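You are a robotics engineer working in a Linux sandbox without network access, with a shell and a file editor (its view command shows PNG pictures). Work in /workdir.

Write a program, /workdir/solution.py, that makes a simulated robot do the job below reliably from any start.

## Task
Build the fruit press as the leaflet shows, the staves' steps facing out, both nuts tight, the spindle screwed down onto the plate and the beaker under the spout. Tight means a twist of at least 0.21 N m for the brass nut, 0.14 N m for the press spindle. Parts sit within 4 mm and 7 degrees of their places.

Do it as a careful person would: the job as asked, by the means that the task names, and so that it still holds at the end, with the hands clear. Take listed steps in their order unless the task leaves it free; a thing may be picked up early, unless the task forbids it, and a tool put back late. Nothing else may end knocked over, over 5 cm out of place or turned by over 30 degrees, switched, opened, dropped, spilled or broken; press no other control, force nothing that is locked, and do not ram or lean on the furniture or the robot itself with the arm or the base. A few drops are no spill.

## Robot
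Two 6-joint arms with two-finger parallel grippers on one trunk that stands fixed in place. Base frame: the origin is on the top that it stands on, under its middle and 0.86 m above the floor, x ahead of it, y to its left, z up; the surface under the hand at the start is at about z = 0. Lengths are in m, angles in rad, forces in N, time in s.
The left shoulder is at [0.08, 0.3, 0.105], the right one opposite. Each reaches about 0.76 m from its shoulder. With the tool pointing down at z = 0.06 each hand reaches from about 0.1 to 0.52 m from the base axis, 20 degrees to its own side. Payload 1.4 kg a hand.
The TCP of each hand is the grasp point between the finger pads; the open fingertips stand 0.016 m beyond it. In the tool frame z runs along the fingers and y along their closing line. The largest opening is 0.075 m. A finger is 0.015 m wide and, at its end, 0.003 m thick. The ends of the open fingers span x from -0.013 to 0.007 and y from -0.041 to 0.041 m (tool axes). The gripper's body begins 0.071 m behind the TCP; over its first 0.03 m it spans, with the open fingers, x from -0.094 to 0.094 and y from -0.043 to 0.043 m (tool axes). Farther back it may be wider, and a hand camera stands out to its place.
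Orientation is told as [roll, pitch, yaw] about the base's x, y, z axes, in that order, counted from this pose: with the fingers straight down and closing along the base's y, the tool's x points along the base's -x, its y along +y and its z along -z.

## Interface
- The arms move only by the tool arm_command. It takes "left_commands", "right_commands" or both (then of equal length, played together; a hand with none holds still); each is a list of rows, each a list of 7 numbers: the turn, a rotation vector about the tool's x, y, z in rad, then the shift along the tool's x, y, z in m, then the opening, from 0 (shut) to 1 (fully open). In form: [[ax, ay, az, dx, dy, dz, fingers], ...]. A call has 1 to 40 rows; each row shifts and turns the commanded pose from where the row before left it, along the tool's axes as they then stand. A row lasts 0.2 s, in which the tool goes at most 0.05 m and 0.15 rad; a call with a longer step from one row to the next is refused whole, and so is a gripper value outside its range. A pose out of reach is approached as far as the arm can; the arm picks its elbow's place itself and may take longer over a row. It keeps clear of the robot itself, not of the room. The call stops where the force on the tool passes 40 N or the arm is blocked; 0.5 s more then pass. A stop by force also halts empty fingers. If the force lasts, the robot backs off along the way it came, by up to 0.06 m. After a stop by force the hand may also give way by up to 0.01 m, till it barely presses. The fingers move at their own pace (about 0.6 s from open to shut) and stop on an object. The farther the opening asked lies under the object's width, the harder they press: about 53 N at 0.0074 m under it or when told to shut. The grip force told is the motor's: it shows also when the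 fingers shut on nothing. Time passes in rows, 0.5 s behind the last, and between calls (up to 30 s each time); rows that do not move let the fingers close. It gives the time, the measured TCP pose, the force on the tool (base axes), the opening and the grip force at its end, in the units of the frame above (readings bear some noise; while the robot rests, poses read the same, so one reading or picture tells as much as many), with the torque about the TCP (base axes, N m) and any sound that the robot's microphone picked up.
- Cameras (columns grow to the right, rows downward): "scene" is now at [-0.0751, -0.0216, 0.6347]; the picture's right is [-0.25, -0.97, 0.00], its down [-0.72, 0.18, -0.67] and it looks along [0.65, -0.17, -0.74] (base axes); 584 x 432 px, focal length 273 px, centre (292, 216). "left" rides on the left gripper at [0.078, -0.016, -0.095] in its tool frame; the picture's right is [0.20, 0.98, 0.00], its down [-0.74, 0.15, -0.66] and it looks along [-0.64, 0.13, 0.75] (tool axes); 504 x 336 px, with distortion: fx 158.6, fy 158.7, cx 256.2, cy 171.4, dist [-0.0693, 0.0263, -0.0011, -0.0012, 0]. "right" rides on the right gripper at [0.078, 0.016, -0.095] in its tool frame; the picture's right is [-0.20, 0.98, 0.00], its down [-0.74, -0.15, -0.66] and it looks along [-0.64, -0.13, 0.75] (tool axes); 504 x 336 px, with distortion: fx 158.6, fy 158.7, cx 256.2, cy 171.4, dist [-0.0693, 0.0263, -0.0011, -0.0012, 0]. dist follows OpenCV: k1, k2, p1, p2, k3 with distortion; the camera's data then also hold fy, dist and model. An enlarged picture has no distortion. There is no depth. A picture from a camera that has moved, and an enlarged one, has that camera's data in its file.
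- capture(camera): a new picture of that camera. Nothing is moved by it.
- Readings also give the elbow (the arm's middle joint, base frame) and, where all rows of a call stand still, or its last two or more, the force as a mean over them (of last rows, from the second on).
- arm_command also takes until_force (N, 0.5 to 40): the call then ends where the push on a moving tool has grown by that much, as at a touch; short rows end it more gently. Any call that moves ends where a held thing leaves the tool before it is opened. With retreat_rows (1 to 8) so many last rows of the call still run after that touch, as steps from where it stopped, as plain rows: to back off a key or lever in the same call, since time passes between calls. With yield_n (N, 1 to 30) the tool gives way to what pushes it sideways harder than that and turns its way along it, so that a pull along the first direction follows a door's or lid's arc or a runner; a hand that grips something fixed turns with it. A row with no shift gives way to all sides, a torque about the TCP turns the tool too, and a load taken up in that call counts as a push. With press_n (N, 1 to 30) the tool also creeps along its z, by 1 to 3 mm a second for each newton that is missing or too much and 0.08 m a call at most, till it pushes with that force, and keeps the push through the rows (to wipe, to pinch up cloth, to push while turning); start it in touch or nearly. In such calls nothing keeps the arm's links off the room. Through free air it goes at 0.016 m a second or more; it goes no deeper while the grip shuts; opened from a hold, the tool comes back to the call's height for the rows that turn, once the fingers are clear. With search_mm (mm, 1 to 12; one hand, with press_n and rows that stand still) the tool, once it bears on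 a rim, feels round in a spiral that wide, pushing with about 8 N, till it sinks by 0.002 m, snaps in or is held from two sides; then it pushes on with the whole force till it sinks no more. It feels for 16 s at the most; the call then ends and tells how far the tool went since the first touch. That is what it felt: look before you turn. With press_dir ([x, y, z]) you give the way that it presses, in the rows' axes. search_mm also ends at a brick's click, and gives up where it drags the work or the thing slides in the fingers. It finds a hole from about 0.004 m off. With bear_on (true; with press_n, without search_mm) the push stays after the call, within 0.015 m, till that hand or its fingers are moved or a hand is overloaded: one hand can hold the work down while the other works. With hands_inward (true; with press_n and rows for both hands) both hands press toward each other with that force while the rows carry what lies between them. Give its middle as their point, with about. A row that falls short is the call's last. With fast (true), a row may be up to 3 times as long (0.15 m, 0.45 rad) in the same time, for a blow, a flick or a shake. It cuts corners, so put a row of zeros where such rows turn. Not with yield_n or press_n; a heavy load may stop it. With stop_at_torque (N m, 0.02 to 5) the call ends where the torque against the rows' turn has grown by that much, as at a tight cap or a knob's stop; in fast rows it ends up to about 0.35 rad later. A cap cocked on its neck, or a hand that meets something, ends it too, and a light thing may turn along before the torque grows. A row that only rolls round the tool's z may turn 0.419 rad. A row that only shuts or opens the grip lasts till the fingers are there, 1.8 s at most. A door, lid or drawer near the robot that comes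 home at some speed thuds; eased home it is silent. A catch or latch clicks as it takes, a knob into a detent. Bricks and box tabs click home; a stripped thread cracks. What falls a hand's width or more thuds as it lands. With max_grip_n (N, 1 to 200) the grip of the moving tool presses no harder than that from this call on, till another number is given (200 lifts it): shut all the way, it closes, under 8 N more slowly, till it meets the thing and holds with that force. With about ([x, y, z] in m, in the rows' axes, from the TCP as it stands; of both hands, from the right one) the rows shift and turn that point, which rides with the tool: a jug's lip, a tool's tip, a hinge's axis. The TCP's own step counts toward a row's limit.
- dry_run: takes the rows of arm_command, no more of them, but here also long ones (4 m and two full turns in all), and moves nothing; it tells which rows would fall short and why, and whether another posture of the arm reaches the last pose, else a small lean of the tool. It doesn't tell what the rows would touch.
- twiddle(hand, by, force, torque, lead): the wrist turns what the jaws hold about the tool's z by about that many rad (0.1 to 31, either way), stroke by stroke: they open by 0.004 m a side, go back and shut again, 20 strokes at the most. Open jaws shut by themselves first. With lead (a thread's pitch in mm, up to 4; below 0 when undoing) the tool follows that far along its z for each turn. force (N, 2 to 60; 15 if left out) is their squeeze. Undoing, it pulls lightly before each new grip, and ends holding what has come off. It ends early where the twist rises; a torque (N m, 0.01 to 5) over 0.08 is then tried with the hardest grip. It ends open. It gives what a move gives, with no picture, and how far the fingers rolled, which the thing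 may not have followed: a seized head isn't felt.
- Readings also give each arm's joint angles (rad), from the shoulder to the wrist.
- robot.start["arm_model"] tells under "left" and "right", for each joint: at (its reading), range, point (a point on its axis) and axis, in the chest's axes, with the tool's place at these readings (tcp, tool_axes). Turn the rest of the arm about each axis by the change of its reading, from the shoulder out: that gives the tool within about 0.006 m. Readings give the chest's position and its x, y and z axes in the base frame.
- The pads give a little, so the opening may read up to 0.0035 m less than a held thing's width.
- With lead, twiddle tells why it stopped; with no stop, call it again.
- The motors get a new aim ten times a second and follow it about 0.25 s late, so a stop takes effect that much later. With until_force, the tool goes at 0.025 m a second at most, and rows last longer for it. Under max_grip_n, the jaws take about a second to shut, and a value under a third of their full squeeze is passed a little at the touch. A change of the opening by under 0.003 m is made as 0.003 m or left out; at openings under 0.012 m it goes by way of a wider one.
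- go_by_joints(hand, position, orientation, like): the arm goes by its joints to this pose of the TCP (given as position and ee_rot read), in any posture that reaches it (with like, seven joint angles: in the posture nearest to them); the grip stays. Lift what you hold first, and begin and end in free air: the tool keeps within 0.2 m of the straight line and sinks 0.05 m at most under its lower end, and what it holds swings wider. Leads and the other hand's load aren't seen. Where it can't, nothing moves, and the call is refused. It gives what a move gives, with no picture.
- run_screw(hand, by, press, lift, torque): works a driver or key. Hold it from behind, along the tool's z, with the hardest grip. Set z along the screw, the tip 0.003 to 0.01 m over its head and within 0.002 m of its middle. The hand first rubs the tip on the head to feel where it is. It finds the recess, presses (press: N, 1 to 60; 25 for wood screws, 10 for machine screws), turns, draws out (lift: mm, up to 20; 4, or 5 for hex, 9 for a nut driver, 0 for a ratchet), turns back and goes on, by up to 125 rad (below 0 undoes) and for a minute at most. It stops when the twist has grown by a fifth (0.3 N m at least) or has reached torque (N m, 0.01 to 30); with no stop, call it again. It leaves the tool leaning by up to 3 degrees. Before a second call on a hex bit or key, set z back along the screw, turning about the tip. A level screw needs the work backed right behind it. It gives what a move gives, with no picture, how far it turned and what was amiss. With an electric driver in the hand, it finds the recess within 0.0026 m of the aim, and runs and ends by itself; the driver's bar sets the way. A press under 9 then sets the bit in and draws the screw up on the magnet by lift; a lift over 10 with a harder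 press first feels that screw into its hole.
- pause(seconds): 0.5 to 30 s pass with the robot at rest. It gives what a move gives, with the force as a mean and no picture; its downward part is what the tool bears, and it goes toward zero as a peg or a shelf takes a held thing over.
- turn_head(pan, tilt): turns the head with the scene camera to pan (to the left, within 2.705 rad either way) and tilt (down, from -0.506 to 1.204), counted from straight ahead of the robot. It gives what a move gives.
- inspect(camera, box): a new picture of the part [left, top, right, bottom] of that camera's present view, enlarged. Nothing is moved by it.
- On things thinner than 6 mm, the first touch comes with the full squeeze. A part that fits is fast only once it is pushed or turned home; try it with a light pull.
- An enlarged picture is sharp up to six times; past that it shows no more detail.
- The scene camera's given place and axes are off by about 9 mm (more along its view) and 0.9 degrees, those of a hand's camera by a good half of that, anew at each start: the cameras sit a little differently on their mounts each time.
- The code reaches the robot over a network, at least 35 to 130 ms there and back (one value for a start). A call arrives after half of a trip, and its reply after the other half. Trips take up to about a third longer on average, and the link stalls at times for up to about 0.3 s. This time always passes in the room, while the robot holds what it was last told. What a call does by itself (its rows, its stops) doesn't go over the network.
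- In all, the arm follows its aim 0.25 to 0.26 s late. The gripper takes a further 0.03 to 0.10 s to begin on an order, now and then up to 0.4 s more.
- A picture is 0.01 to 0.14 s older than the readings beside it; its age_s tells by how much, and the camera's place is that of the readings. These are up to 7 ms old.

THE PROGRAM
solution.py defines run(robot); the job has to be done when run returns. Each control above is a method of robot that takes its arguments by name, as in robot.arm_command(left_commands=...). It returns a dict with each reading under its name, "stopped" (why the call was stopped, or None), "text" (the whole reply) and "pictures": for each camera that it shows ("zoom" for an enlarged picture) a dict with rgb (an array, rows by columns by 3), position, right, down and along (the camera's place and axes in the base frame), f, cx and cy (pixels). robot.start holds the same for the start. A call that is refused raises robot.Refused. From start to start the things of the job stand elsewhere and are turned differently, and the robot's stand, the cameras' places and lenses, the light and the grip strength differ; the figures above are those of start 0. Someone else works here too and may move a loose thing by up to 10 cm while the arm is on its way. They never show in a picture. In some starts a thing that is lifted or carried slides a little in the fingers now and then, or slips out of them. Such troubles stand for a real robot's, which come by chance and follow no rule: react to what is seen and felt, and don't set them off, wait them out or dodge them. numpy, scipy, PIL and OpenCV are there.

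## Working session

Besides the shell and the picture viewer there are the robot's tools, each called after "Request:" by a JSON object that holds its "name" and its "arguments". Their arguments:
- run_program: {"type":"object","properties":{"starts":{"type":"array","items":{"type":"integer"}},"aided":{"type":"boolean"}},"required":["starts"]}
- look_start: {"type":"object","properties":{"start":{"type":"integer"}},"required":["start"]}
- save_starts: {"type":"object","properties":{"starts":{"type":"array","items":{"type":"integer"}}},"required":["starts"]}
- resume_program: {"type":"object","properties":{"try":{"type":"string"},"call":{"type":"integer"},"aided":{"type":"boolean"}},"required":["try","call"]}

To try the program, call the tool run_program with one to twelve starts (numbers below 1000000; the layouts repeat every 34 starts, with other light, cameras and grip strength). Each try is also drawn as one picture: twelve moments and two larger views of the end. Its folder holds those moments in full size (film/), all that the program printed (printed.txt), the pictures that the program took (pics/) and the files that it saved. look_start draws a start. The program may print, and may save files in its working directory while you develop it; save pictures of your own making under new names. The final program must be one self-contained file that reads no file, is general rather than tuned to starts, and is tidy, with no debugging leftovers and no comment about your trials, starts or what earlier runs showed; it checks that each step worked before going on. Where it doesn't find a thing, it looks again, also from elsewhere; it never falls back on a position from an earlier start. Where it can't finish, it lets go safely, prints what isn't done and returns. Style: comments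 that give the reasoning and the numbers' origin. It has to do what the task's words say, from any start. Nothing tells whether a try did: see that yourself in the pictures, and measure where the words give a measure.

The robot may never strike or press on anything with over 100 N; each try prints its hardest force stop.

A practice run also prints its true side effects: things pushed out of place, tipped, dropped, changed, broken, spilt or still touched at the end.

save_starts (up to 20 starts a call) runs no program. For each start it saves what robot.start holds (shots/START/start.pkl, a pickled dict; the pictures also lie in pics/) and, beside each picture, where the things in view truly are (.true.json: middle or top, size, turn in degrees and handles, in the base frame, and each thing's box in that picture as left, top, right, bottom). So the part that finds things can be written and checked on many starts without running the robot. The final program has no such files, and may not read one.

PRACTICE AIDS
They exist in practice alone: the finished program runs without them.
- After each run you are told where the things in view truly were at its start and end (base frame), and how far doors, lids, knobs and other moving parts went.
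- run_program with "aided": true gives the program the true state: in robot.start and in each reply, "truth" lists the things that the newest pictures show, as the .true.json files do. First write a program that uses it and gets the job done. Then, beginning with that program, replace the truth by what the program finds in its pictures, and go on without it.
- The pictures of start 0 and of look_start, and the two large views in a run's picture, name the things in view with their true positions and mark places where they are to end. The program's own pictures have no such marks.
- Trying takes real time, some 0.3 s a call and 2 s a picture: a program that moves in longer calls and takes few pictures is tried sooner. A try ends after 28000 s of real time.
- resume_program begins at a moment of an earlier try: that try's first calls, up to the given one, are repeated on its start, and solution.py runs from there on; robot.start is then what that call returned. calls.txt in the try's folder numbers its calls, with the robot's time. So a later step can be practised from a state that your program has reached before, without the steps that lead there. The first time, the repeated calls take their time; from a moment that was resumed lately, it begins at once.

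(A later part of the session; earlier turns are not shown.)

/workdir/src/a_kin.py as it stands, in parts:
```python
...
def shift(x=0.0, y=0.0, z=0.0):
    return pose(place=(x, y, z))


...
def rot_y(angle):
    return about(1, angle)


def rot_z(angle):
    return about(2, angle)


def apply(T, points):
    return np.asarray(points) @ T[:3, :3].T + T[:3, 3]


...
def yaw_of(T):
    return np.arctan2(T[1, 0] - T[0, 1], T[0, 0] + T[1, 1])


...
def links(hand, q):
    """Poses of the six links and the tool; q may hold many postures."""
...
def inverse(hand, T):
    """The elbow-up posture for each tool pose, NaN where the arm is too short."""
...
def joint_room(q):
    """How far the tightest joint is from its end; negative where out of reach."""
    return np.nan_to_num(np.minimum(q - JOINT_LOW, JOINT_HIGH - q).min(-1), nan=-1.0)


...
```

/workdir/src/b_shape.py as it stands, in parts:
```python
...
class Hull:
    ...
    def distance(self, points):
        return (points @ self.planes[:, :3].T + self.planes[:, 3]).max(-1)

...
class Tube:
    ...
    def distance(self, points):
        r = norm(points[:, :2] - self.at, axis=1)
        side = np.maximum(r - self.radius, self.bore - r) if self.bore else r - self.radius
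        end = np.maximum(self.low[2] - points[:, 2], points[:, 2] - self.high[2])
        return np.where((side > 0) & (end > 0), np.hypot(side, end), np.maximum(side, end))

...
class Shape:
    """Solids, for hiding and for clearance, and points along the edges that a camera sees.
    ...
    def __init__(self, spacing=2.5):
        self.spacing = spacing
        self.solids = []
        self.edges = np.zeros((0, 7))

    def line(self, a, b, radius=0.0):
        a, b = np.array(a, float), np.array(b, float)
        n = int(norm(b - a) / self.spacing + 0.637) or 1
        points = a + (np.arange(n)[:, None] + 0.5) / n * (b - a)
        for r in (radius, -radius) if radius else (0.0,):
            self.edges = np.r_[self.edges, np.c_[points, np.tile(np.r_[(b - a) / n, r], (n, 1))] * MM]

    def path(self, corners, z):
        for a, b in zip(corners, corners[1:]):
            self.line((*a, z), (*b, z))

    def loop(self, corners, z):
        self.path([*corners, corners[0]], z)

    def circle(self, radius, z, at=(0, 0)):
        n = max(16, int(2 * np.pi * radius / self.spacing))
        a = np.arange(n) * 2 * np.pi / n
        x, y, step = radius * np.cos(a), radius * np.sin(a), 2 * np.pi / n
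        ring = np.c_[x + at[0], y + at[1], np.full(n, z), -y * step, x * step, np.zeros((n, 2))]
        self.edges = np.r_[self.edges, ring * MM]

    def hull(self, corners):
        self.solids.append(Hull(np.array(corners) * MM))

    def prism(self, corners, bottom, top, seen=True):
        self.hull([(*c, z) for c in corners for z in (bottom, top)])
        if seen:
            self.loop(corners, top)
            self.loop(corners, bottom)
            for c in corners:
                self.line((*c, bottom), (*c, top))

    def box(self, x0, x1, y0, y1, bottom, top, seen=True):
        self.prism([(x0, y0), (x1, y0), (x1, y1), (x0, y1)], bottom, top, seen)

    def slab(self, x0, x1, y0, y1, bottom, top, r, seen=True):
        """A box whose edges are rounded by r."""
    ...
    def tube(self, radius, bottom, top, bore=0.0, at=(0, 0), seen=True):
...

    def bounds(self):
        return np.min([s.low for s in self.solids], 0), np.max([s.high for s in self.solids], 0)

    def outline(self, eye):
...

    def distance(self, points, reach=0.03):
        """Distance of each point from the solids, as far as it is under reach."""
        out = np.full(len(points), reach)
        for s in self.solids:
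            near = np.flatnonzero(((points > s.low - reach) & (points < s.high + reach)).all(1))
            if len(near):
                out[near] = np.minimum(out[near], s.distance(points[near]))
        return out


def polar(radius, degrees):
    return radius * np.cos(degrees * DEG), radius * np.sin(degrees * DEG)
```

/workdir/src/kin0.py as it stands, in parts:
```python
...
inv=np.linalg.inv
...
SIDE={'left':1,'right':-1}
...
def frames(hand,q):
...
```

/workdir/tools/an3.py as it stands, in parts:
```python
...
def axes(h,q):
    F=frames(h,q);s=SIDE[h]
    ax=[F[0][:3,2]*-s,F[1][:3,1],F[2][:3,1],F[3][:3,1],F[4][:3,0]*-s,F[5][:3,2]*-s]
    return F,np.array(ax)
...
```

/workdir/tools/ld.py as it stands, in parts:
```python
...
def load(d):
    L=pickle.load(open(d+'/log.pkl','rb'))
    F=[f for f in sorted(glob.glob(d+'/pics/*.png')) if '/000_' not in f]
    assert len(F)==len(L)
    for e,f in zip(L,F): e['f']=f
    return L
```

View /workdir/v/a.png

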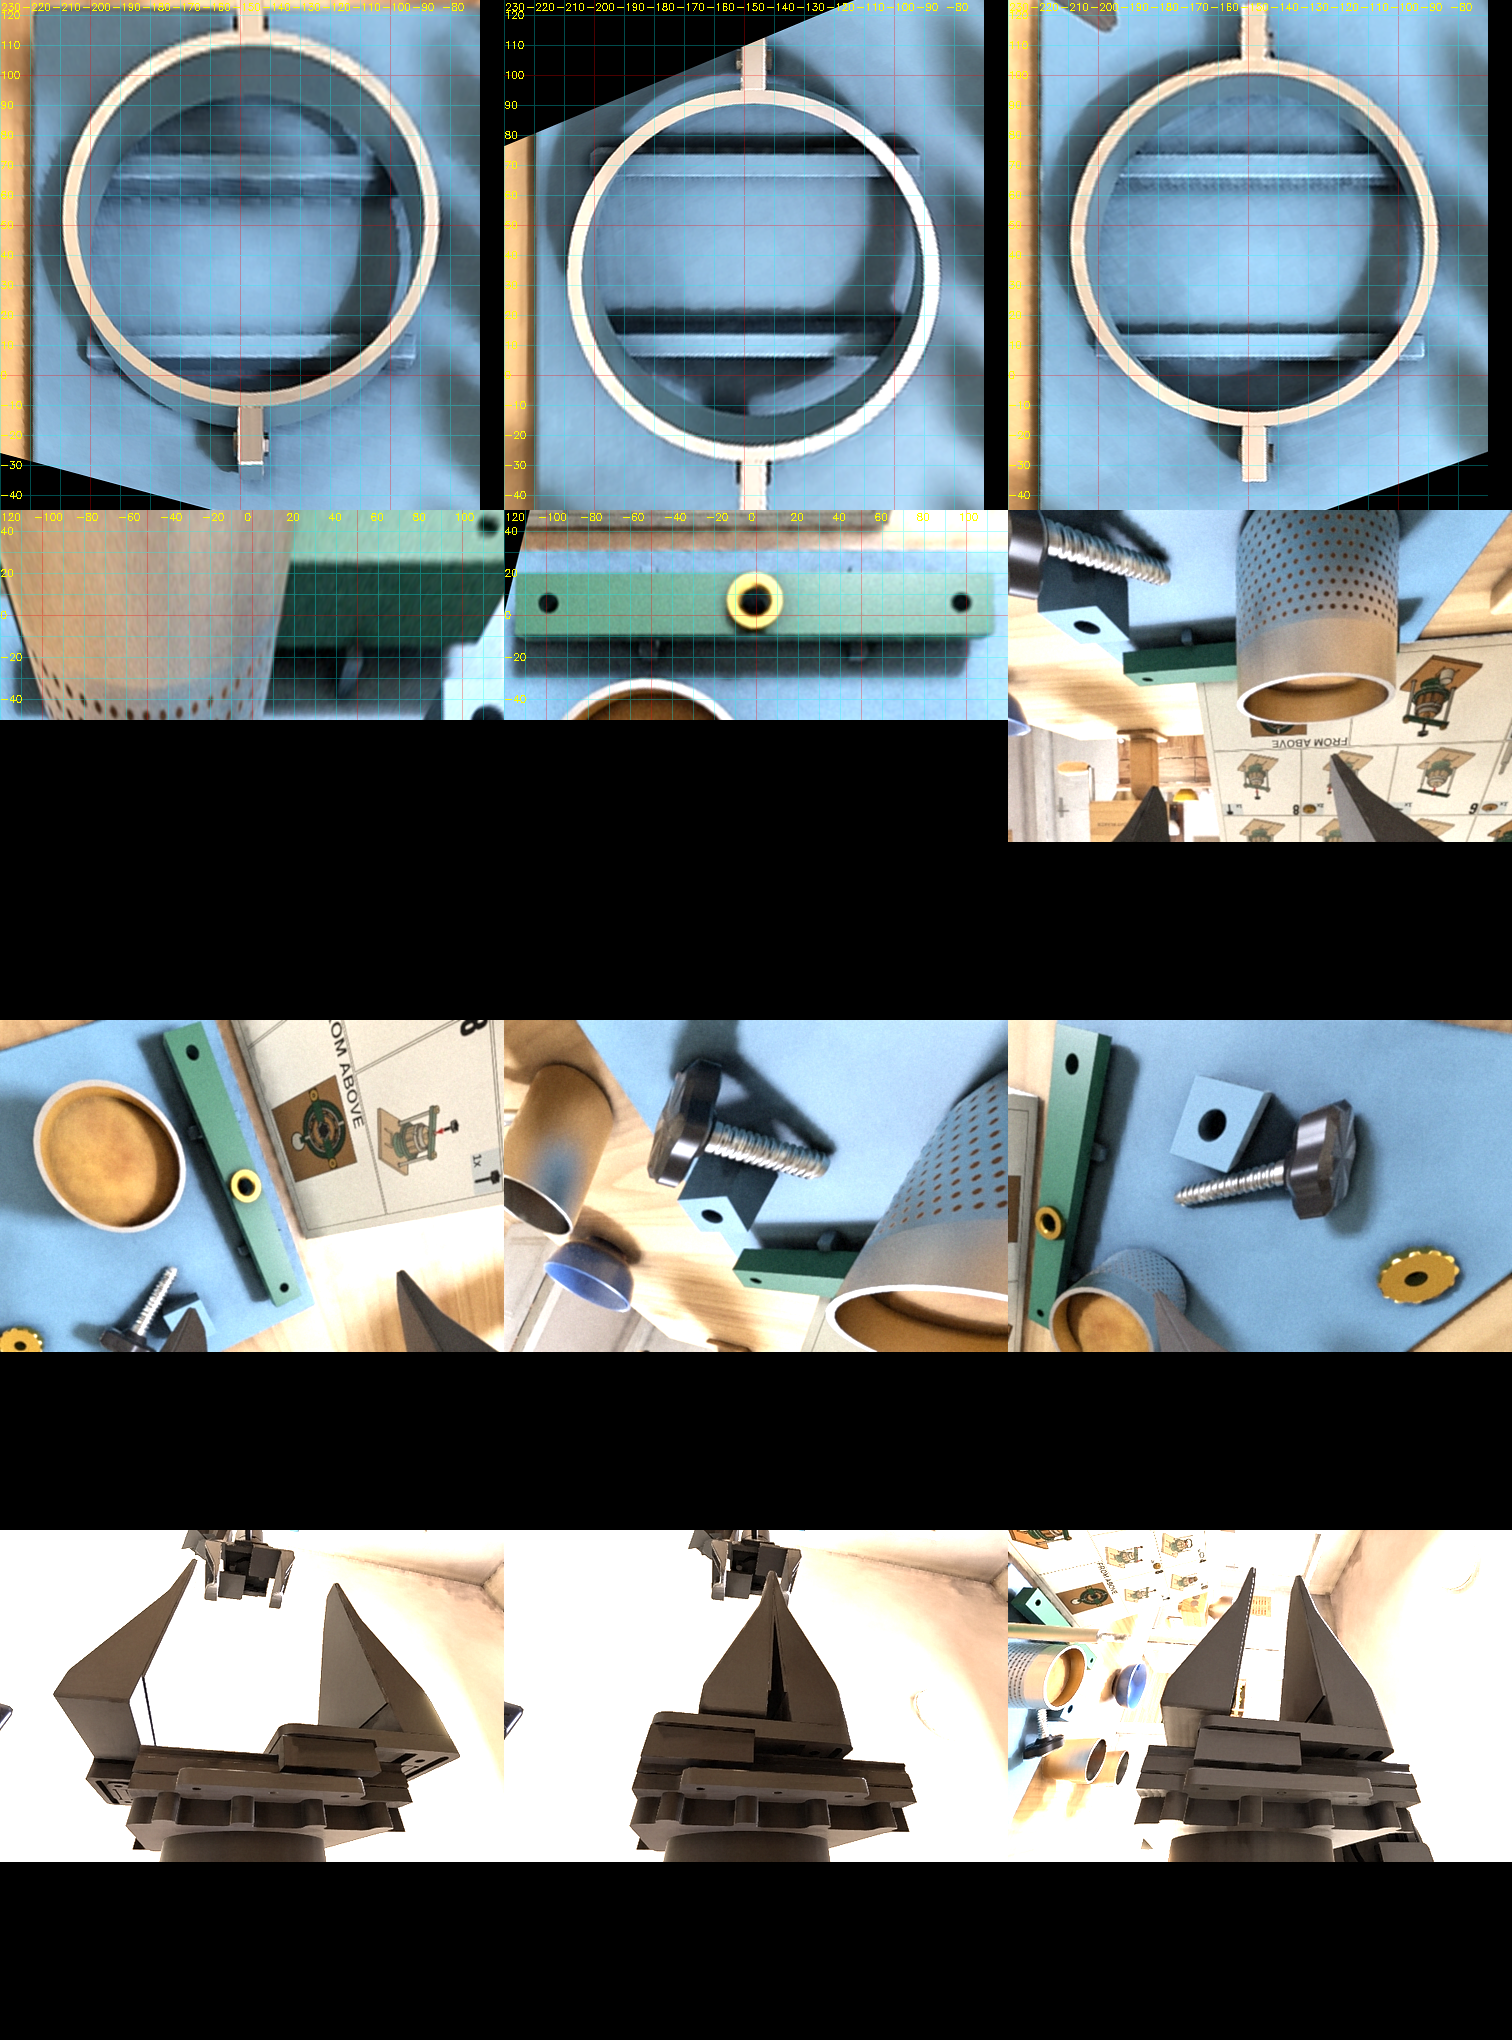

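```bash
cd /workdir; export OMP_NUM_THREADS=1; cat > src/c_models.py <<'E'
# ---------------------------------------------------------------- what the things look like

# All sizes are in mm and were measured by fitting these outlines to close pictures of the parts.
# A part's origin is the middle of its foot; the stand's is under the middle of its ring.
MAT_TOP, BOARD_TOP, RING_TOP, SLOT_FLOOR = 12.0, 16.0, 91.3, 77.3
SLOT_RADIUS, POST_Y, POST_TOP, STUD_TOP, BEAKER_X = 51.0, 93.1, 191.4, 219.0, -105.0
STAVE_HEIGHT, STEP_HEIGHT, MASH_HEIGHT, PLATE_HEIGHT = 80.0, 62.3, 62.7, 34.0
BEAM_HEIGHT, BUSH_HEIGHT, NUT_HEIGHT, HOLDER = 17.8, 24.0, 14.0, (-60.0, -83.5, 47.0)


def bowed(x, half_width=12.0, bow=1.2):
    """The four facets of a stave's outer face."""
    return [(x + bow * t * t, half_width * t) for t in (-1, -0.5, 0, 0.5, 1)]


def slot_pose(k):
    """Slot 0 is the one over the spout."""
    return rot_z(k * 36 * DEG) @ shift(-SLOT_RADIUS * MM, 0, SLOT_FLOOR * MM)


def stand_shape():
    s = Shape()
    s.tube(63.1, 71.2, RING_TOP, seen=False)
    s.tube(76.9, 71.2, 86.2, bore=72.1, seen=False)
    for radius, z in ((63.1, RING_TOP), (76.9, 86.2), (72.1, 86.2), (76.9, 71.2)):
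        s.circle(radius, z)
    for k in range(10):
        mouth = [(x - SLOT_RADIUS, y, 0) for x, y in [(7.4, 12.1), (7.4, -12.1)] + bowed(-7.4, 12.1)]
        s.loop(list(apply(rot_z(k * 36 * DEG), mouth)[:, :2]), RING_TOP)
    s.tube(39, BOARD_TOP, 71.2, seen=False)
    s.tube(53, BOARD_TOP, BOARD_TOP + 5, seen=False)
    s.box(-95.3, -74, -8.9, 8.9, 68, 70, seen=False)
    s.box(-77.6, -70.3, -36.1, 36.1, BOARD_TOP, 24.1, seen=False)
    for k in (1, -1):
        at = (0, k * POST_Y)
        s.tube(6.9, 24, POST_TOP, at=at, seen=False)
        s.line((*at, 26), (*at, POST_TOP), 6.9)
        s.circle(6.9, POST_TOP, at)
        s.tube(3.8, POST_TOP, STUD_TOP, at=at, seen=False)
        s.line((*at, POST_TOP), (*at, STUD_TOP - 2), 3.85)
        s.tube(11, BOARD_TOP, 24, at=at, seen=False)
        s.box(-95.3, -76, k * 6.0, k * 8.9, 68, 79.7, seen=False)
        s.path([(-77, k * 6.0), (-95.3, k * 6.0), (-95.3, k * 8.9), (-77, k * 8.9)], 79.7)
        guide = [(-77.6, k * 27.8), (-115, k * 27.8), (-135, k * 31.9), (-135, k * 36.1), (-70.3, k * 36.1)]
        s.prism(guide, BOARD_TOP, 24.1, seen=False)
        s.path([(-77.6, 0)] + guide + [(-70.3, 0)], 24.1)
    s.spacing = 8
    s.slab(-170, 85, -112, 112, 0, BOARD_TOP, 3)
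    return s


def mat_shape(side):
    s = Shape(5)
    s.slab(-223.3, 66.4, -134.5, 134.5, 0, MAT_TOP, 2)
    if side == "left":
        for x in (-47.6, -24.5, 19.4, 42.5):
            s.box(x, x + 5.4, -118, 118, MAT_TOP, 24, seen=False)
            s.loop([(x, -118), (x + 5.4, -118), (x + 5.4, 118), (x, 118)], 24)
        for y in (7, 66):
            s.box(-202, -91, y, y + 7, MAT_TOP, 20, seen=False)
    else:
        x, y, top = HOLDER
        s.spacing = 2.5
        s.box(x - 16.8, x + 16.8, y - 16.8, y + 16.8, MAT_TOP, top)
        s.circle(6.6, top, (x, y))
        for y in (-54, 46):
            s.box(12, 54, y, y + 8, MAT_TOP, 22, seen=False)
    return s


def leaflet_shape():
    s = Shape(8)
    corners = [(0, -212, 1), (0, 212, 1), (156, 212, 260), (156, -212, 260)]
    s.hull(corners + [(170, -212, 0), (170, 212, 0)])
    for a, b in zip(corners, corners[1:] + corners[:1]):
        s.line(a, b)
    return s


def stave_shape():
    """Its flat inner face looks along +x, its step along -x."""
    s = Shape()
    inner, outer, step, top = [(7.4, 11.9), (7.4, -11.9)], bowed(-7.4, 11.9), bowed(-1.3, 11.9), bowed(1.8, 11.9)
    s.prism(inner + outer, 0, STEP_HEIGHT, seen=False)
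    s.hull([(*c, z) for c in inner + step for z in (10, 75.4)] + [(*c, STAVE_HEIGHT) for c in inner + top])
    s.loop(inner + top, STAVE_HEIGHT)
    s.path([step[0]] + outer + [step[-1]], STEP_HEIGHT)
    for k in (0, -1):
        s.line((*inner[k], 8), (*inner[k], STAVE_HEIGHT))
        s.line((*outer[k], 8), (*outer[k], STEP_HEIGHT))
        s.line((*step[k], STEP_HEIGHT), (*step[k], 75.4))
        s.line((*step[k], 75.4), (*top[k], STAVE_HEIGHT))
    return s


def hoop_shape():
    s = Shape()
    s.tube(57.6, 0, 14, bore=53.2)
    for k in (1, -1):
        s.box(-3.8, 3.8, k * 57, k * 74.8, 0, 14)
    return s


def sieve_shape():
    s = Shape()
    s.tube(41.6, 0, 82, bore=38.2)
    s.tube(38.7, 0, MASH_HEIGHT, seen=False)
    s.circle(38.2, MASH_HEIGHT)
    return s


def plate_shape():
    s = Shape()
    s.tube(34.6, 0, 3, seen=False)
    s.tube(37.6, 3, 10)
    s.tube(11, 10, PLATE_HEIGHT)
    return s


def beam_shape():
    s = Shape()
    s.box(-14.2, 14.2, -108, 108, 0, BEAM_HEIGHT)
    s.tube(12.1, BEAM_HEIGHT, BUSH_HEIGHT, bore=7.4)
    for k in (1, -1):
        for z in (0, BEAM_HEIGHT):
            s.circle(4.3, z, (0, k * POST_Y))
    return s


def nut_shape():
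    s = Shape(1.5)
    s.tube(14.1, 0, NUT_HEIGHT, bore=4)
    return s


def spindle_shape():
    """Its origin is its tip."""
    s = Shape()
    s.tube(5.7, 0, 69, seen=False)
    s.line((0, 0, 4), (0, 0, 69), 5.8)
    s.circle(4, 0)
    s.tube(10, 69, 74)
    lobes = [polar(20.5 if k % 3 == 2 else 25, 60 * (k // 3) + (-8, 8, 30)[k % 3]) for k in range(18)]
    s.tube(20.4, 74, 89, seen=False)
    s.prism([c for k, c in enumerate(lobes) if k % 3 < 2], 75, 85)
    return s


def beaker_shape():
    s = Shape()
    s.tube(27, 0, 44, bore=23.8)
    s.tube(26, 0, 3, seen=False)
    return s


def surroundings_shape():
    """Room that is left to the other things on the bench, in the left mat's axes."""
    s = Shape()
    s.box(95, 700, -1200, 700, 0, 40, seen=False)
    s.box(170, 700, -200, 700, 0, 700, seen=False)
    s.box(240, 700, -1200, -200, 0, 700, seen=False)
    s.box(-230, 700, 155, 700, 0, 125, seen=False)
    s.box(-600, 700, 270, 700, 0, 60, seen=False)
    s.box(-230, 700, -1200, -712, 0, 110, seen=False)
    return s


def trunk_shape():
    """The head's pole and the arms' feet, in the base frame."""
    s = Shape()
    s.tube(45, 0, 130, seen=False)
    s.hull([(x + dx, y, z) for x, z in ((0, 0), (-80, 640)) for dx in (-25, 25) for y in (-25, 25)])
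    s.box(-130, -30, -90, 90, 580, 690, seen=False)
    for k in (1, -1):
        s.box(22, 98, k * 198, k * 402, 0, 32, seen=False)
        s.tube(50, 0, 130, at=(60, k * 300), seen=False)
    return s


# A finger's sections in the tool's axes: z, x of its flared and of its straight edge,
# and y of its inner and outer face beyond half the opening.
FINGER = np.array([(16, -6, 5, 0, 2.5), (0, -19, 5.5, 0, 4.5), (-20, -38, 6, 0.8, 8.5), (-35, -55, 6.5, 1.5, 14),
                   (-45, -75, 6.5, 2, 19), (-52, -95, 7, 2.5, 22), (-71, -95, 8, 3, 24)])


def finger_balls():
    """Balls (x, y, z, radius) that cover the finger on the +y side; roomier away from its tip."""
    balls = []
    for z in (16, 13, 10, 7, 4, 0, -4, -8, -13, -18, -24, -30, -37, -45, -53, -62, -70):
        x0, x1, y0, y1 = (np.interp(-z, -FINGER[:, 0], column) for column in FINGER.T[1:])
        xs = np.linspace(x0, x1, int((x1 - x0) / np.interp(-z, (-16, 70), (3, 12))) + 2)
        room = np.interp(-z, (-10, 60), (0, 4))
        balls += [(x, y1, z, room) for x in xs] + [(x, y0, z, room) for x in (*xs[:-1:2], x1)]
    return np.array(balls) * MM


FINGER_BALLS = finger_balls()
BODY_BALLS = MM * np.array([(x, y, -79, 13) for x in range(-87, 4, 15) for y in (-33, -16, 0, 16, 33)]
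                           + [(-81, 0, -100, 20)] + [(-44, 0, z, 36) for z in (-110, -135, -160, -185)]
                           + [(x, 0, -120, 12) for x in range(0, 70, 14)])
# Link, place and radius of the balls that cover the rest of the arm.
ARM_BALLS = ([(1, (0, 0, z), 0.06) for z in (0.13, 0.2, 0.264)]
             + [(2, (-0.06, 0, z), 0.045) for z in (0.03, 0.08, 0.13, 0.18)]
             + [(3, (0, 0, 0), 0.055), (3, (-0.04, 0, 0.035), 0.045), (3, (-0.035, 0, WRIST), 0.042),
                (3, (-0.075, 0, WRIST), 0.043)])


def hand_balls(hand, width):
    finger = FINGER_BALLS + [0, width / 2, 0, 0]
    camera = MM * np.array([[86, -17 * SIDE[hand], -104, 23], [70, -10 * SIDE[hand], -117, 16]])
    return np.r_[finger, finger * [1, -1, 1, 1], BODY_BALLS, camera]


def arm_balls(frames):
    return np.stack([np.concatenate([frames[link][..., :3, :] @ (*place, 1),
                                     np.full(frames[0].shape[:-2] + (1,), radius)], -1)
                     for link, place, radius in ARM_BALLS], -2)


def moved_balls(T, balls):
    """The balls for each of the poses T."""
    centres = balls[:, :3] @ np.swapaxes(T[..., :3, :3], -1, -2) + T[..., None, :3, 3]
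    return np.concatenate([centres, np.broadcast_to(balls[:, 3:], centres.shape[:-1] + (1,))], -1)


def clearance(balls, obstacles, reach=0.02):
    """For each set of balls, the least gap to the bench and to obstacles, a list of (shape, pose)."""
    flat = balls.reshape(-1, 4)
    gaps = np.minimum(flat[:, 2] - flat[:, 3], reach)
    low, high = (flat[:, :3] - flat[:, 3:] - reach).T.copy(), (flat[:, :3] + flat[:, 3:] + reach).T.copy()
    for shape, T in obstacles:
        corners = apply(T, shape.corners())
        a, b = corners.min(0), corners.max(0)
        near = np.flatnonzero((low[2] < b[2]) & (low[0] < b[0]) & (high[0] > a[0]) & (low[1] < b[1]) & (high[1] > a[1]))
        if len(near):
            gaps[near] = np.minimum(gaps[near], shape.distance(apply(inv(T), flat[near, :3]), flat[near, 3], reach))
    return gaps.reshape(balls.shape[:-1]).min(-1)


E
python3 - <<'E'
s=open('/workdir/src/b_shape.py').read()
s=s.replace('''    def bounds(self):
        return np.min([s.low for s in self.solids], 0), np.max([s.high for s in self.solids], 0)
''','''    def corners(self):
        """Corners of the box around it."""
        if self.around is None:
            low, high = np.min([s.low for s in self.solids], 0), np.max([s.high for s in self.solids], 0)
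            self.around = np.array(list(itertools.product(*zip(low, high))))
        return self.around
''').replace('''        self.edges = np.zeros((0, 7))
''','''        self.edges = np.zeros((0, 7))
        self.around = None
''')
i=s.index('    def distance(self, points, reach=0.03)');j=s.index('def polar')
s=s[:i]+'''    def distance(self, points, radii, reach):
        """Gap between each ball and the solids, as far as it is under reach."""
        out = np.full(len(points), reach)
        low, high = points - radii[:, None] - reach, points + radii[:, None] + reach
        for s in self.solids:
            near = np.flatnonzero(low[:, 2] < s.high[2])
            near = near[((high[near] > s.low) & (low[near] < s.high)).all(1)]
            if len(near):
                out[near] = np.minimum(out[near], s.distance(points[near]) - radii[near])
        return out


'''+s[j:]
open('/workdir/src/b_shape.py','w').write(s)
E
cat > tools/feas.py <<'E'
import json,time,sys
for f in('a_kin','b_shape','c_models'): exec(open(f'/workdir/src/{f}.py').read())
np.set_printoptions(precision=3,suppress=True,linewidth=200)
SH=dict(stand=stand_shape(),left=mat_shape('left'),right=mat_shape('right'),leaflet=leaflet_shape(),stave=stave_shape(),hoop=hoop_shape(),sieve=sieve_shape(),plate=plate_shape(),beam=beam_shape(),nut=nut_shape(),spindle=spindle_shape(),beaker=beaker_shape(),sur=surroundings_shape(),trunk=trunk_shape())
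def layout(k):
    th=json.load(open(f'/workdir/shots/{k}/pics/000_scene.true.json'))['things'];T={t['name'].split()[1]:t for t in th}
    for c in('left','right'):
        for t in json.load(open(f'/workdir/shots/{k}/pics/000_{c}.true.json'))['things']:
            T.setdefault(t['name'].split()[1],t)
            if all(t['centre']!=u['centre'] for u in th): th.append(t)
    sv=np.array([t['centre'] for t in th if t['name']=='oak stave']);assert len(sv)==10
    L=shift(*sv.mean(0)[:2])@rot_z((T['stave']['yaw']+90)*DEG)
    O=dict(left=L,right=L@shift(0,-.553),leaflet=L@shift(.082,-.411),sur=L,trunk=np.eye(4),stand=shift(*T['stand']['centre'][:2])@rot_z((T['stand']['yaw']+90)*DEG)@shift(.0425),hoop=L@shift(-.1465,.04,.02),beam=L@shift(.033,-.548,.022))
    for n in('sieve','plate','beaker'):
        if n in T: O[n]=shift(*T[n]['centre'][:2],T[n]['foot_top_z'][0])
    for i in range(10): O['stave%d'%i]=L@shift((i//5-.5)*.067,(2-i%5)*.052,.012)
    return O
obs=lambda O,skip=():[(SH[n.rstrip('0123456789')],T) for n,T in O.items() if not n.startswith(tuple(skip))]
def grasp(p,heading,tilt): return shift(*np.array(p)*MM)@rot_z(heading*DEG)@rot_y(-tilt*DEG)@FINGERS_DOWN
def ok(hand,T,width,ob,lifts=(0,),need=0.0003):
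    good=np.ones(len(T),bool)
    for l in lifts:
        q=inverse(hand,shift(z=l)@T);good&=(joint_room(q)>.06)&(abs(q[:,4]-np.pi/2)<1.3)
        if good.any():
            F=links(hand,q[good]);good[good]=clearance(np.concatenate([moved_balls(F[6],hand_balls(hand,width)),arm_balls(F)],1),ob,.004)>need
    return good
S=lambda g:''.join('#' if a else '.' for a in g)
if __name__=='__main__':
  tl=np.arange(-10,81,5)
  G=np.array([grasp((3.05,0,71),h,t)@shift(z=-.010) for h in(90,-90) for t in tl])
  for k in map(int,sys.argv[1:]):
    O=layout(k);t0=time.time();print('layout',k,O['stand'][:2,3],round(yaw_of(O['stand'])/DEG))
    for i in (0,2,4,5,7,9): g=ok('left',O['stave%d'%i]@G,.022,obs(O,['stave%d'%i]),(0,.02));g2=ok('left',O['stave%d'%i]@G,.022,obs(O,['stave']),(0,.02));g3=ok('right',O['stave%d'%i]@G,.022,obs(O,['stave']),(0,.02));print('pick',i,S(g[:19]),S(g[19:]),'|',S(g2[:19]),S(g2[19:]),'|',S(g3[:19]),S(g3[19:]))
    for s in range(10):
        ob=obs(O,['stave'])+[(SH['stave'],O['stand']@slot_pose(j)) for j in range(10) if j!=s];P=O['stand']@slot_pose(s)@G
        g=ok('left',P,.016,ob,(0,.022));g2=ok('left',P,.016,obs(O,['stave']),(0,.022));g3=ok('right',P,.016,obs(O,['stave']),(0,.022));print('slot',s,S(g[:19]),S(g[19:]),'|',S(g2[:19]),S(g2[19:]),'|',S(g3[:19]),S(g3[19:]))
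    print(time.time()-t0,len(hand_balls('left',0)))
E
python3 tools/feas.py 0 1 10 11
```

```text
layout 0 [ 0.395 -0.116] 6
pick 0 ...#####........... ########........... | ...#####........... ########........... | ............####... ...................
pick 2 ###................ #########.......... | ###................ #########.......... | .........#####..... ...................
pick 4 ................... .......####........ | ................... .......#########... | ................... ...................
pick 5 ...####............ ########........... | ...####............ ########........... | ...............#... ...................
pick 7 ####............... ..#######.......... | ####............... ..#######.......... | ...........###..... ...................
pick 9 ................... .....######........ | ................... .....###########... | ........###........ ...................
slot 0 ................... ........####....... | ................... ........#######.... | .....##########.... ...................
slot 1 ................... .........###....... | ................... .........########## | ................... ...................
slot 2 ................... ................... | ................... ............####### | ................... ....###############
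slot 3 ................... ................... | ................... ................... | ................... .....#..###########
slot 4 ................... ................... | ................... ................... | ................... ......#####........
slot 5 ...........#....... ................... | ...........####.... ................... | ................... ...........####....
slot 6 .........##........ ................... | .........##........ ................... | ................... ...................
slot 7 .........###....... ................... | .........########## ................... | ........########### ...................
slot 8 ................... ................... | ................... ................... | .....############## ...................
slot 9 ................... ................... | ................... ................... | ....############### ...................
0.17768025398254395 475
layout 1 [0.354 0.112] -11
pick 0 ....######......... ................... | ....############... ................... | ................... ...................
pick 2 ..########.#####... #####.............. | ..##############... #####.............. | ................... ...................
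pick 4 ###########........ ......##........... | ###########........ ......##........... | ................... ...................
pick 5 ........##......... ................... | ........########... ................... | ................... ...................
pick 7 ......####.#####... #.................. | ......##########... #.................. | ................... ...................
pick 9 ................... ................... | ................... ................... | ................... ...................
slot 0 ................... .....#######....... | ................... .....##########.... | .......########.... ...................
slot 1 ................... ....########....... | ................... ....############### | .........##........ ...................
slot 2 ................... ....########....... | ................... ....############### | ................... ...................
slot 3 ................... .....#..####....... | ................... .....#..########### | ................... ........###########
slot 4 ................... ................... | ................... ................... | ................... ........###........
slot 5 ..........##....... ................... | ..........#####.... ................... | ................... .........######....
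slot 6 .....######........ ................... | .....######........ ................... | ................... ...............###.
slot 7 ....##..####....... ................... | ....##..########### ................... | ................... ...................
slot 8 ....########....... ................... | ....############### ................... | ............####### ...................
slot 9 ......#####........ ................... | ......#####........ ................... | ........########### ...................
0.18486738204956055 475
layout 10 [0.35  0.016] 10
pick 0 ...#######......... ########........... | ...###########..... ########........... | ................... ...................
pick 2 #########.......... #########.......... | #########.......... #########.......... | ................... ...................
pick 4 ###................ .......####........ | ###................ .......#########... | ................... ...................
pick 5 ...#######......... ########........... | ...###########..... ########........... | ................... ...................
pick 7 ########........... #########.......... | ########........... #########.......... | ................... ...................
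pick 9 #####.............. .##########........ | #####.............. .###############... | ................... ...................
slot 0 ................... .....#######....... | ................... .....##########.... | ......#########.... ...................
slot 1 ................... .....#######....... | ................... .....############## | ................... ...................
slot 2 ................... .......#####....... | ................... .......############ | ................... ......#############
slot 3 ................... ................... | ................... ................... | ................... .....#..###########
slot 4 ................... ................... | ................... ................... | ................... ......#####........
slot 5 .......#####....... ................... | .......########.... ................... | ................... .........######....
slot 6 .....######........ ................... | .....######........ ................... | ................... ...................
slot 7 .....#..####....... ................... | .....#..########### ................... | .........#########. ...................
slot 8 .......#####....... ................... | .......#########... ................... | ......############# ...................
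slot 9 ................... .......####........ | ................... .......####........ | .....############## ...................
0.1982862949371338 475
layout 11 [0.379 0.149] -13
pick 0 .....#####......... ................... | .....###########... ................... | ................... ...................
pick 2 ..########.###..... ###................ | ..############..... ###................ | ................... ...................
pick 4 ................... ................... | ................... ................... | ................... ...................
pick 5 ........##......... ................... | ........########... ................... | ................... ...................
pick 7 ......####.#####... ##................. | ......##########... ##................. | ................... ...................
pick 9 ....########....... ###................ | ....########....... ###................ | ................... ...................
slot 0 ................... ................... | ................... ................... | .........######.... ...................
slot 1 ................... ....########....... | ................... ....############### | ................... ...................
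slot 2 ................... ....########....... | ................... ....############### | ................... ...................
slot 3 ................... .....#..####....... | ................... .....#..########### | ................... ..........#########
slot 4 ................... .........##........ | ................... .........##........ | ................... .........##........
slot 5 ................... ................... | ................... ................... | ................... ...........####....
slot 6 ......#####........ ................... | ......#####........ ................... | ................... .................##
slot 7 ....##..####....... ................... | ....##..########### ................... | ................... ...................
slot 8 ....########....... ................... | ....############### ................... | ...............#### ...................
slot 9 .....#######....... ................... | .....############.. #.................. | ..........######### ...................
0.18429279327392578 475
```

```bash
cd /workdir; export OMP_NUM_THREADS=1; cat > tools/feas2.py <<'E'
from feas import *
tl=np.arange(-20,91,5);n=len(tl)
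def rng(g):
    t=tl[g.reshape(-1,n).any(0)];return '%3d(%d..%d)'%(g.sum(),t.min(),t.max()) if g.any() else '  -'
for k in map(int,sys.argv[1:]):
    try: O=layout(k)
    except Exception as e: print(k,'x');continue
    St=O['stand'];print('layout',k,St[:2,3],round(yaw_of(St)/DEG))
    for j in range(10): O['stave%d'%j]=St@slot_pose(j)
    def rep(name,G,goals,w,lift,pl=.015):
        out=name
        for h in SIDE:
            pk=ok(h,O[name]@G,w,obs(O,[name]),(0,pl)) if name in O else np.zeros(len(G),bool)
            pc=np.any([ok(h,P@G,w-.004,obs(O,[name]),(0,lift)) for P in goals],0)
            out+=' | %s pick %s place %s both %s'%(h[0],rng(pk),rng(pc),rng(pk&pc))
        print('  ',out);O[name]=goals[0]
    Z=lambda z,m:[St@shift(z=z*MM)@rot_z(a*2*np.pi/m) for a in range(m)]
    rep('hoop',np.array([grasp((0,s*67,7),h,t)@shift(z=-.009) for s in(1,-1) for h in(90,-90) for t in tl]),[P@rot_z(np.pi/2) for P in Z(139.6,2)],.02,.024)
    rep('sieve',np.array([rot_z(a*DEG)@grasp((40,0,76),h,t)@shift(z=-.011) for a in range(0,360,15) for h in(90,-90) for t in tl]),Z(91.3,12),.014,.072)
    rep('plate',np.array([grasp((0,0,27),h,t)@shift(z=-.01) for h in range(0,360,15) for t in tl]),Z(154,12),.034,.025)
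    rep('beam',np.array([grasp((0,y,9),h,t)@shift(z=-.008) for y in(-30,0,30) for h in(90,-90) for t in tl]),Z(191.4,2),.04,.033)
    hs=np.arange(-180,180,5)
    def strokes(name,P,z,w,lift):
        for h in SIDE:
            o=[]
            for t in range(20,91,10):
                g=ok(h,P@np.array([grasp((0,0,z),a,t)@shift(z=-.009) for a in hs]),w,obs(O),(0,lift));r=max(S(g).split('.'),key=len);o.append('%d:%d'%(t,len(r)*5))
            print('   ',name,h[0],' '.join(o),end='')
        print()
    for s in(1,-1): strokes('nut%+d'%s,St@shift(0,s*.0931,.2092),9,.038,.014)
    for s in(1,-1): O['nut%d'%(s+1)]=St@shift(0,s*.0931,.2092)
    strokes('spind',St@shift(z=.188),80,.06,.033)
    rep('beaker',np.array([grasp((0,0,30),h,t)@shift(z=-.005) for h in range(0,360,15) for t in tl]),[St@shift(-.105,0,.016)@rot_z(a*DEG) for a in range(0,360,15)],.066,0)
E
cd tools; python3 feas2.py 0 1 2 4 6 7 10 11 12 13
```

```text
layout 0 [ 0.395 -0.116] 6
   hoop | l pick  13(-20..45) place  12(50..75) both   - | r pick  12(5..45) place  44(10..90) both  10(10..45)
   sieve | l pick  36(55..75) place 480(45..90) both  36(55..75) | r pick 454(-20..75) place 672(25..90) both 202(25..75)
   plate | l pick   5(45..50) place 240(40..85) both   5(45..50) | r pick 144(-20..45) place 348(-20..85) both  42(-20..45)
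   beam | l pick   - place  28(45..90) both   - | r pick  69(-20..50) place   - both   -
    nut+1 l 20:0 30:35 40:95 50:115 60:125 70:135 80:115 90:105    nut+1 r 20:0 30:70 40:105 50:110 60:115 70:85 80:70 90:55
    nut-1 l 20:0 30:0 40:0 50:0 60:50 70:35 80:45 90:35    nut-1 r 20:0 30:95 40:115 50:125 60:130 70:110 80:95 90:85
    spind l 20:0 30:0 40:0 50:0 60:70 70:100 80:85 90:75    spind r 20:0 30:0 40:65 50:100 60:110 70:120 80:110 90:100
   beaker | l pick 204(-20..55) place 144(-20..60) both  52(-20..55) | r pick 206(-20..55) place 192(-20..60) both  70(-20..55)
layout 1 [0.354 0.112] -11
   hoop | l pick  23(-20..45) place  46(10..90) both  10(10..45) | r pick   - place   - both   -
   sieve | l pick 144(-20..75) place 672(25..90) both 108(25..75) | r pick 353(-20..75) place 528(40..90) both 129(40..75)
   plate | l pick 192(-20..55) place 348(-20..85) both  86(-20..55) | r pick 199(-20..55) place 264(35..85) both  46(35..55)
   beam | l pick   6(40..50) place   - both   - | r pick  50(-20..50) place  36(35..90) both   2(40..45)
    nut+1 l 20:35 30:100 40:115 50:125 60:125 70:105 80:85 90:75    nut+1 r 20:0 30:0 40:0 50:0 60:50 70:35 80:40 90:25
    nut-1 l 20:0 30:85 40:115 50:110 60:115 70:85 80:65 90:50    nut-1 r 20:0 30:75 40:105 50:125 60:130 70:135 80:115 90:105
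    spind l 20:0 30:0 40:70 50:100 60:110 70:120 80:100 90:90    spind r 20:0 30:0 40:0 50:45 60:90 70:115 80:75 90:65
   beaker | l pick 184(-20..55) place 192(-20..60) both  64(-20..55) | r pick   9(45..55) place 120(40..60) both   9(45..55)
layout 2 [ 0.339 -0.133] 0
   hoop | l pick  15(-20..45) place  14(45..75) both   - | r pick  12(5..45) place  42(10..80) both  10(10..45)
   sieve | l pick  14(55..70) place 528(40..90) both  14(55..70) | r pick 347(-20..70) place 672(25..90) both 167(25..70)
   plate | l pick   4(50..55) place 264(35..85) both   4(50..55) | r pick 189(-20..55) place 360(15..85) both  73(15..55)
   beam | l pick   - place  32(40..90) both   - | r pick  74(-20..50) place  12(35..65) both   4(35..50)
    nut+1 l 20:0 30:60 40:105 50:120 60:130 70:135 80:115 90:105    nut+1 r 20:0 30:90 40:115 50:100 60:105 70:75 80:60 90:45
    nut-1 l 20:0 30:0 40:0 50:0 60:55 70:40 80:45 90:35    nut-1 r 20:45 30:95 40:115 50:115 60:120 70:110 80:85 90:25
    spind l 20:0 30:0 40:0 50:30 60:85 70:110 80:85 90:75    spind r 20:0 30:0 40:70 50:95 60:105 70:115 80:95 90:85
   beaker | l pick 132(-20..55) place 144(-20..60) both  51(-20..55) | r pick 155(-20..55) place 192(-20..60) both  42(-20..55)
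layout 4 [0.379 0.023] 10
   hoop | l pick  24(-20..45) place  34(-20..75) both   5(30..40) | r pick   4(30..45) place  34(20..90) both   4(30..45)
   sieve | l pick  53(35..75) place 624(30..90) both  53(35..75) | r pick 344(-20..70) place 624(30..90) both 168(30..70)
   plate | l pick  37(30..55) place 312(25..85) both  37(30..55) | r pick 221(-20..55) place 312(25..85) both  82(25..55)
   beam | l pick   - place  42(30..90) both   - | r pick  74(-20..50) place  22(45..75) both   1(45..45)
    nut+1 l 20:0 30:95 40:120 50:125 60:130 70:130 80:100 90:90    nut+1 r 20:0 30:0 40:50 50:85 60:95 70:75 80:65 90:50
    nut-1 l 20:0 30:0 40:70 50:75 60:85 70:60 80:50 90:35    nut-1 r 20:0 30:85 40:115 50:125 60:135 70:130 80:110 90:100
    spind l 20:0 30:0 40:45 50:95 60:110 70:125 80:85 90:75    spind r 20:0 30:0 40:0 50:85 60:105 70:125 80:105 90:95
   beaker | l pick 183(-20..55) place 192(-20..60) both  62(-20..55) | r pick 105(-20..55) place 192(-20..60) both  48(-20..55)
layout 6 [0.396 0.109] -10
   hoop | l pick  22(-15..45) place  44(10..90) both  10(10..45) | r pick   - place   8(60..75) both   -
   sieve | l pick 163(-20..70) place 672(25..90) both 133(25..70) | r pick 411(-20..70) place 480(45..90) both 113(45..70)
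   plate | l pick 199(-20..55) place 336(20..85) both  99(20..55) | r pick 221(-20..55) place 240(40..85) both  39(40..55)
   beam | l pick   4(40..50) place   - both   - | r pick  50(-20..50) place  32(40..90) both   1(45..45)
    nut+1 l 20:0 30:95 40:115 50:125 60:130 70:110 80:90 90:80    nut+1 r 20:0 30:0 40:0 50:0 60:45 70:35 80:40 90:30
    nut-1 l 20:0 30:70 40:110 50:110 60:115 70:90 80:70 90:55    nut-1 r 20:0 30:45 40:100 50:115 60:125 70:135 80:115 90:105
    spind l 20:0 30:0 40:65 50:95 60:115 70:125 80:105 90:95    spind r 20:0 30:0 40:0 50:0 60:75 70:105 80:80 90:75
   beaker | l pick 202(-20..55) place 192(-20..60) both  73(-20..55) | r pick  15(40..55) place 144(-20..60) both  15(40..55)
layout 7 [ 0.353 -0.107] 0
   hoop | l pick  18(-20..45) place  16(40..75) both   - | r pick  12(5..45) place  44(10..85) both  10(10..45)
   sieve | l pick  32(50..75) place 528(40..90) both  32(50..75) | r pick 386(-20..70) place 672(25..90) both 180(25..70)
   plate | l pick   3(50..55) place 264(35..85) both   3(50..55) | r pick 148(-20..45) place 336(20..85) both  34(20..45)
   beam | l pick   - place  32(40..90) both   - | r pick  74(-20..50) place  26(35..70) both   6(35..50)
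    nut+1 l 20:0 30:70 40:110 50:120 60:130 70:135 80:110 90:100    nut+1 r 20:0 30:80 40:110 50:100 60:105 70:75 80:60 90:45
    nut-1 l 20:0 30:0 40:0 50:30 60:65 70:45 80:50 90:35    nut-1 r 20:45 30:100 40:115 50:120 60:125 70:115 80:95 90:85
    spind l 20:0 30:0 40:0 50:45 60:95 70:115 80:90 90:80    spind r 20:0 30:0 40:70 50:100 60:110 70:120 80:100 90:90
   beaker | l pick 127(-20..50) place 168(-20..60) both  37(-20..50) | r pick 135(-20..50) place 192(-20..60) both  46(-20..50)
layout 10 [0.35  0.016] 10
   hoop | l pick  24(-20..45) place  34(-20..70) both   6(25..40) | r pick   4(30..45) place  38(15..90) both   4(30..45)
   sieve | l pick  49(40..75) place 636(25..90) both  49(40..75) | r pick 393(-20..75) place 624(30..90) both 165(30..75)
   plate | l pick  58(-20..55) place 336(20..85) both  55(20..55) | r pick 206(-20..55) place 312(25..85) both  75(25..55)
   beam | l pick   - place  44(30..90) both   - | r pick  77(-20..50) place  26(40..75) both   3(40..45)
    nut+1 l 20:25 30:95 40:115 50:125 60:125 70:125 80:95 90:85    nut+1 r 20:0 30:0 40:75 50:90 60:100 70:70 80:60 90:45
    nut-1 l 20:0 30:0 40:85 50:75 60:85 70:60 80:45 90:30    nut-1 r 20:0 30:90 40:115 50:125 60:130 70:130 80:105 90:95
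    spind l 20:0 30:0 40:55 50:95 60:115 70:125 80:85 90:75    spind r 20:0 30:0 40:40 50:90 60:110 70:120 80:100 90:90
   beaker | l pick 170(-20..55) place 192(-20..60) both  59(-20..55) | r pick 103(-20..55) place 192(-20..60) both  39(-20..55)
layout 11 [0.379 0.149] -13
   hoop | l pick  19(-20..45) place  44(10..85) both  10(10..45) | r pick   - place   - both   -
   sieve | l pick 287(-20..75) place 672(25..90) both 179(25..75) | r pick 459(-20..70) place 468(45..90) both 110(45..70)
   plate | l pick 138(-20..50) place 336(20..85) both  62(20..50) | r pick 135(-20..50) place 216(45..85) both  13(45..50)
   beam | l pick  15(20..50) place   - both   - | r pick  35(-20..50) place  28(45..90) both   -
    nut+1 l 20:10 30:100 40:120 50:125 60:130 70:100 80:80 90:70    nut+1 r 20:0 30:0 40:0 50:0 60:15 70:20 80:30 90:25
    nut-1 l 20:0 30:90 40:115 50:120 60:120 70:90 80:75 90:60    nut-1 r 20:0 30:0 40:90 50:115 60:130 70:135 80:115 90:110
    spind l 20:0 30:0 40:70 50:100 60:110 70:120 80:100 90:90    spind r 20:0 30:0 40:0 50:0 60:60 70:100 80:75 90:65
   beaker | l pick 205(-20..50) place 192(-20..60) both  74(-20..50) | r pick   - place 120(40..60) both   -
layout 12 [0.379 0.131] -8
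   hoop | l pick  22(-20..45) place  44(10..90) both  10(10..45) | r pick   - place   4(65..70) both   -
   sieve | l pick 199(-20..70) place 672(25..90) both 144(25..70) | r pick 398(-20..70) place 468(45..90) both 113(45..70)
   plate | l pick 146(-20..50) place 336(20..85) both  65(20..50) | r pick 141(-20..50) place 240(40..85) both  22(40..50)
   beam | l pick  11(30..50) place   - both   - | r pick  46(-20..50) place  28(45..90) both   -
    nut+1 l 20:25 30:95 40:115 50:125 60:125 70:105 80:85 90:75    nut+1 r 20:0 30:0 40:0 50:0 60:40 70:30 80:40 90:30
    nut-1 l 20:0 30:80 40:110 50:110 60:115 70:85 80:70 90:55    nut-1 r 20:0 30:35 40:95 50:115 60:130 70:135 80:115 90:105
    spind l 20:0 30:0 40:65 50:95 60:115 70:115 80:105 90:95    spind r 20:0 30:0 40:0 50:0 60:70 70:100 80:80 90:70
   beaker | l pick  87(-20..35) place 192(-20..60) both  35(-20..-10) | r pick  11(35..50) place 120(40..60) both   9(40..50)
layout 13 [ 0.396 -0.04 ] 11
   hoop | l pick  19(-20..45) place  20(35..75) both   1(40..40) | r pick   8(15..45) place  40(15..90) both   7(15..45)
   sieve | l pick  30(45..70) place 576(35..90) both  30(45..70) | r pick 336(-20..70) place 624(30..90) both 159(30..70)
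   plate | l pick  28(35..55) place 288(30..85) both  28(35..55) | r pick 220(-20..55) place 312(25..85) both  75(25..55)
   beam | l pick   - place  36(35..90) both   - | r pick  64(-20..50) place   6(55..65) both   -
    nut+1 l 20:0 30:85 40:115 50:125 60:130 70:135 80:110 90:100    nut+1 r 20:0 30:0 40:90 50:100 60:110 70:80 80:70 90:55
    nut-1 l 20:0 30:0 40:0 50:50 60:70 70:50 80:45 90:35    nut-1 r 20:0 30:85 40:115 50:125 60:130 70:120 80:100 90:90
    spind l 20:0 30:0 40:0 50:70 60:100 70:120 80:85 90:75    spind r 20:0 30:0 40:45 50:90 60:110 70:120 80:110 90:100
   beaker | l pick 202(-20..50) place 192(-20..60) both  72(-20..50) | r pick 173(-20..50) place 192(-20..60) both  48(-20..50)
```

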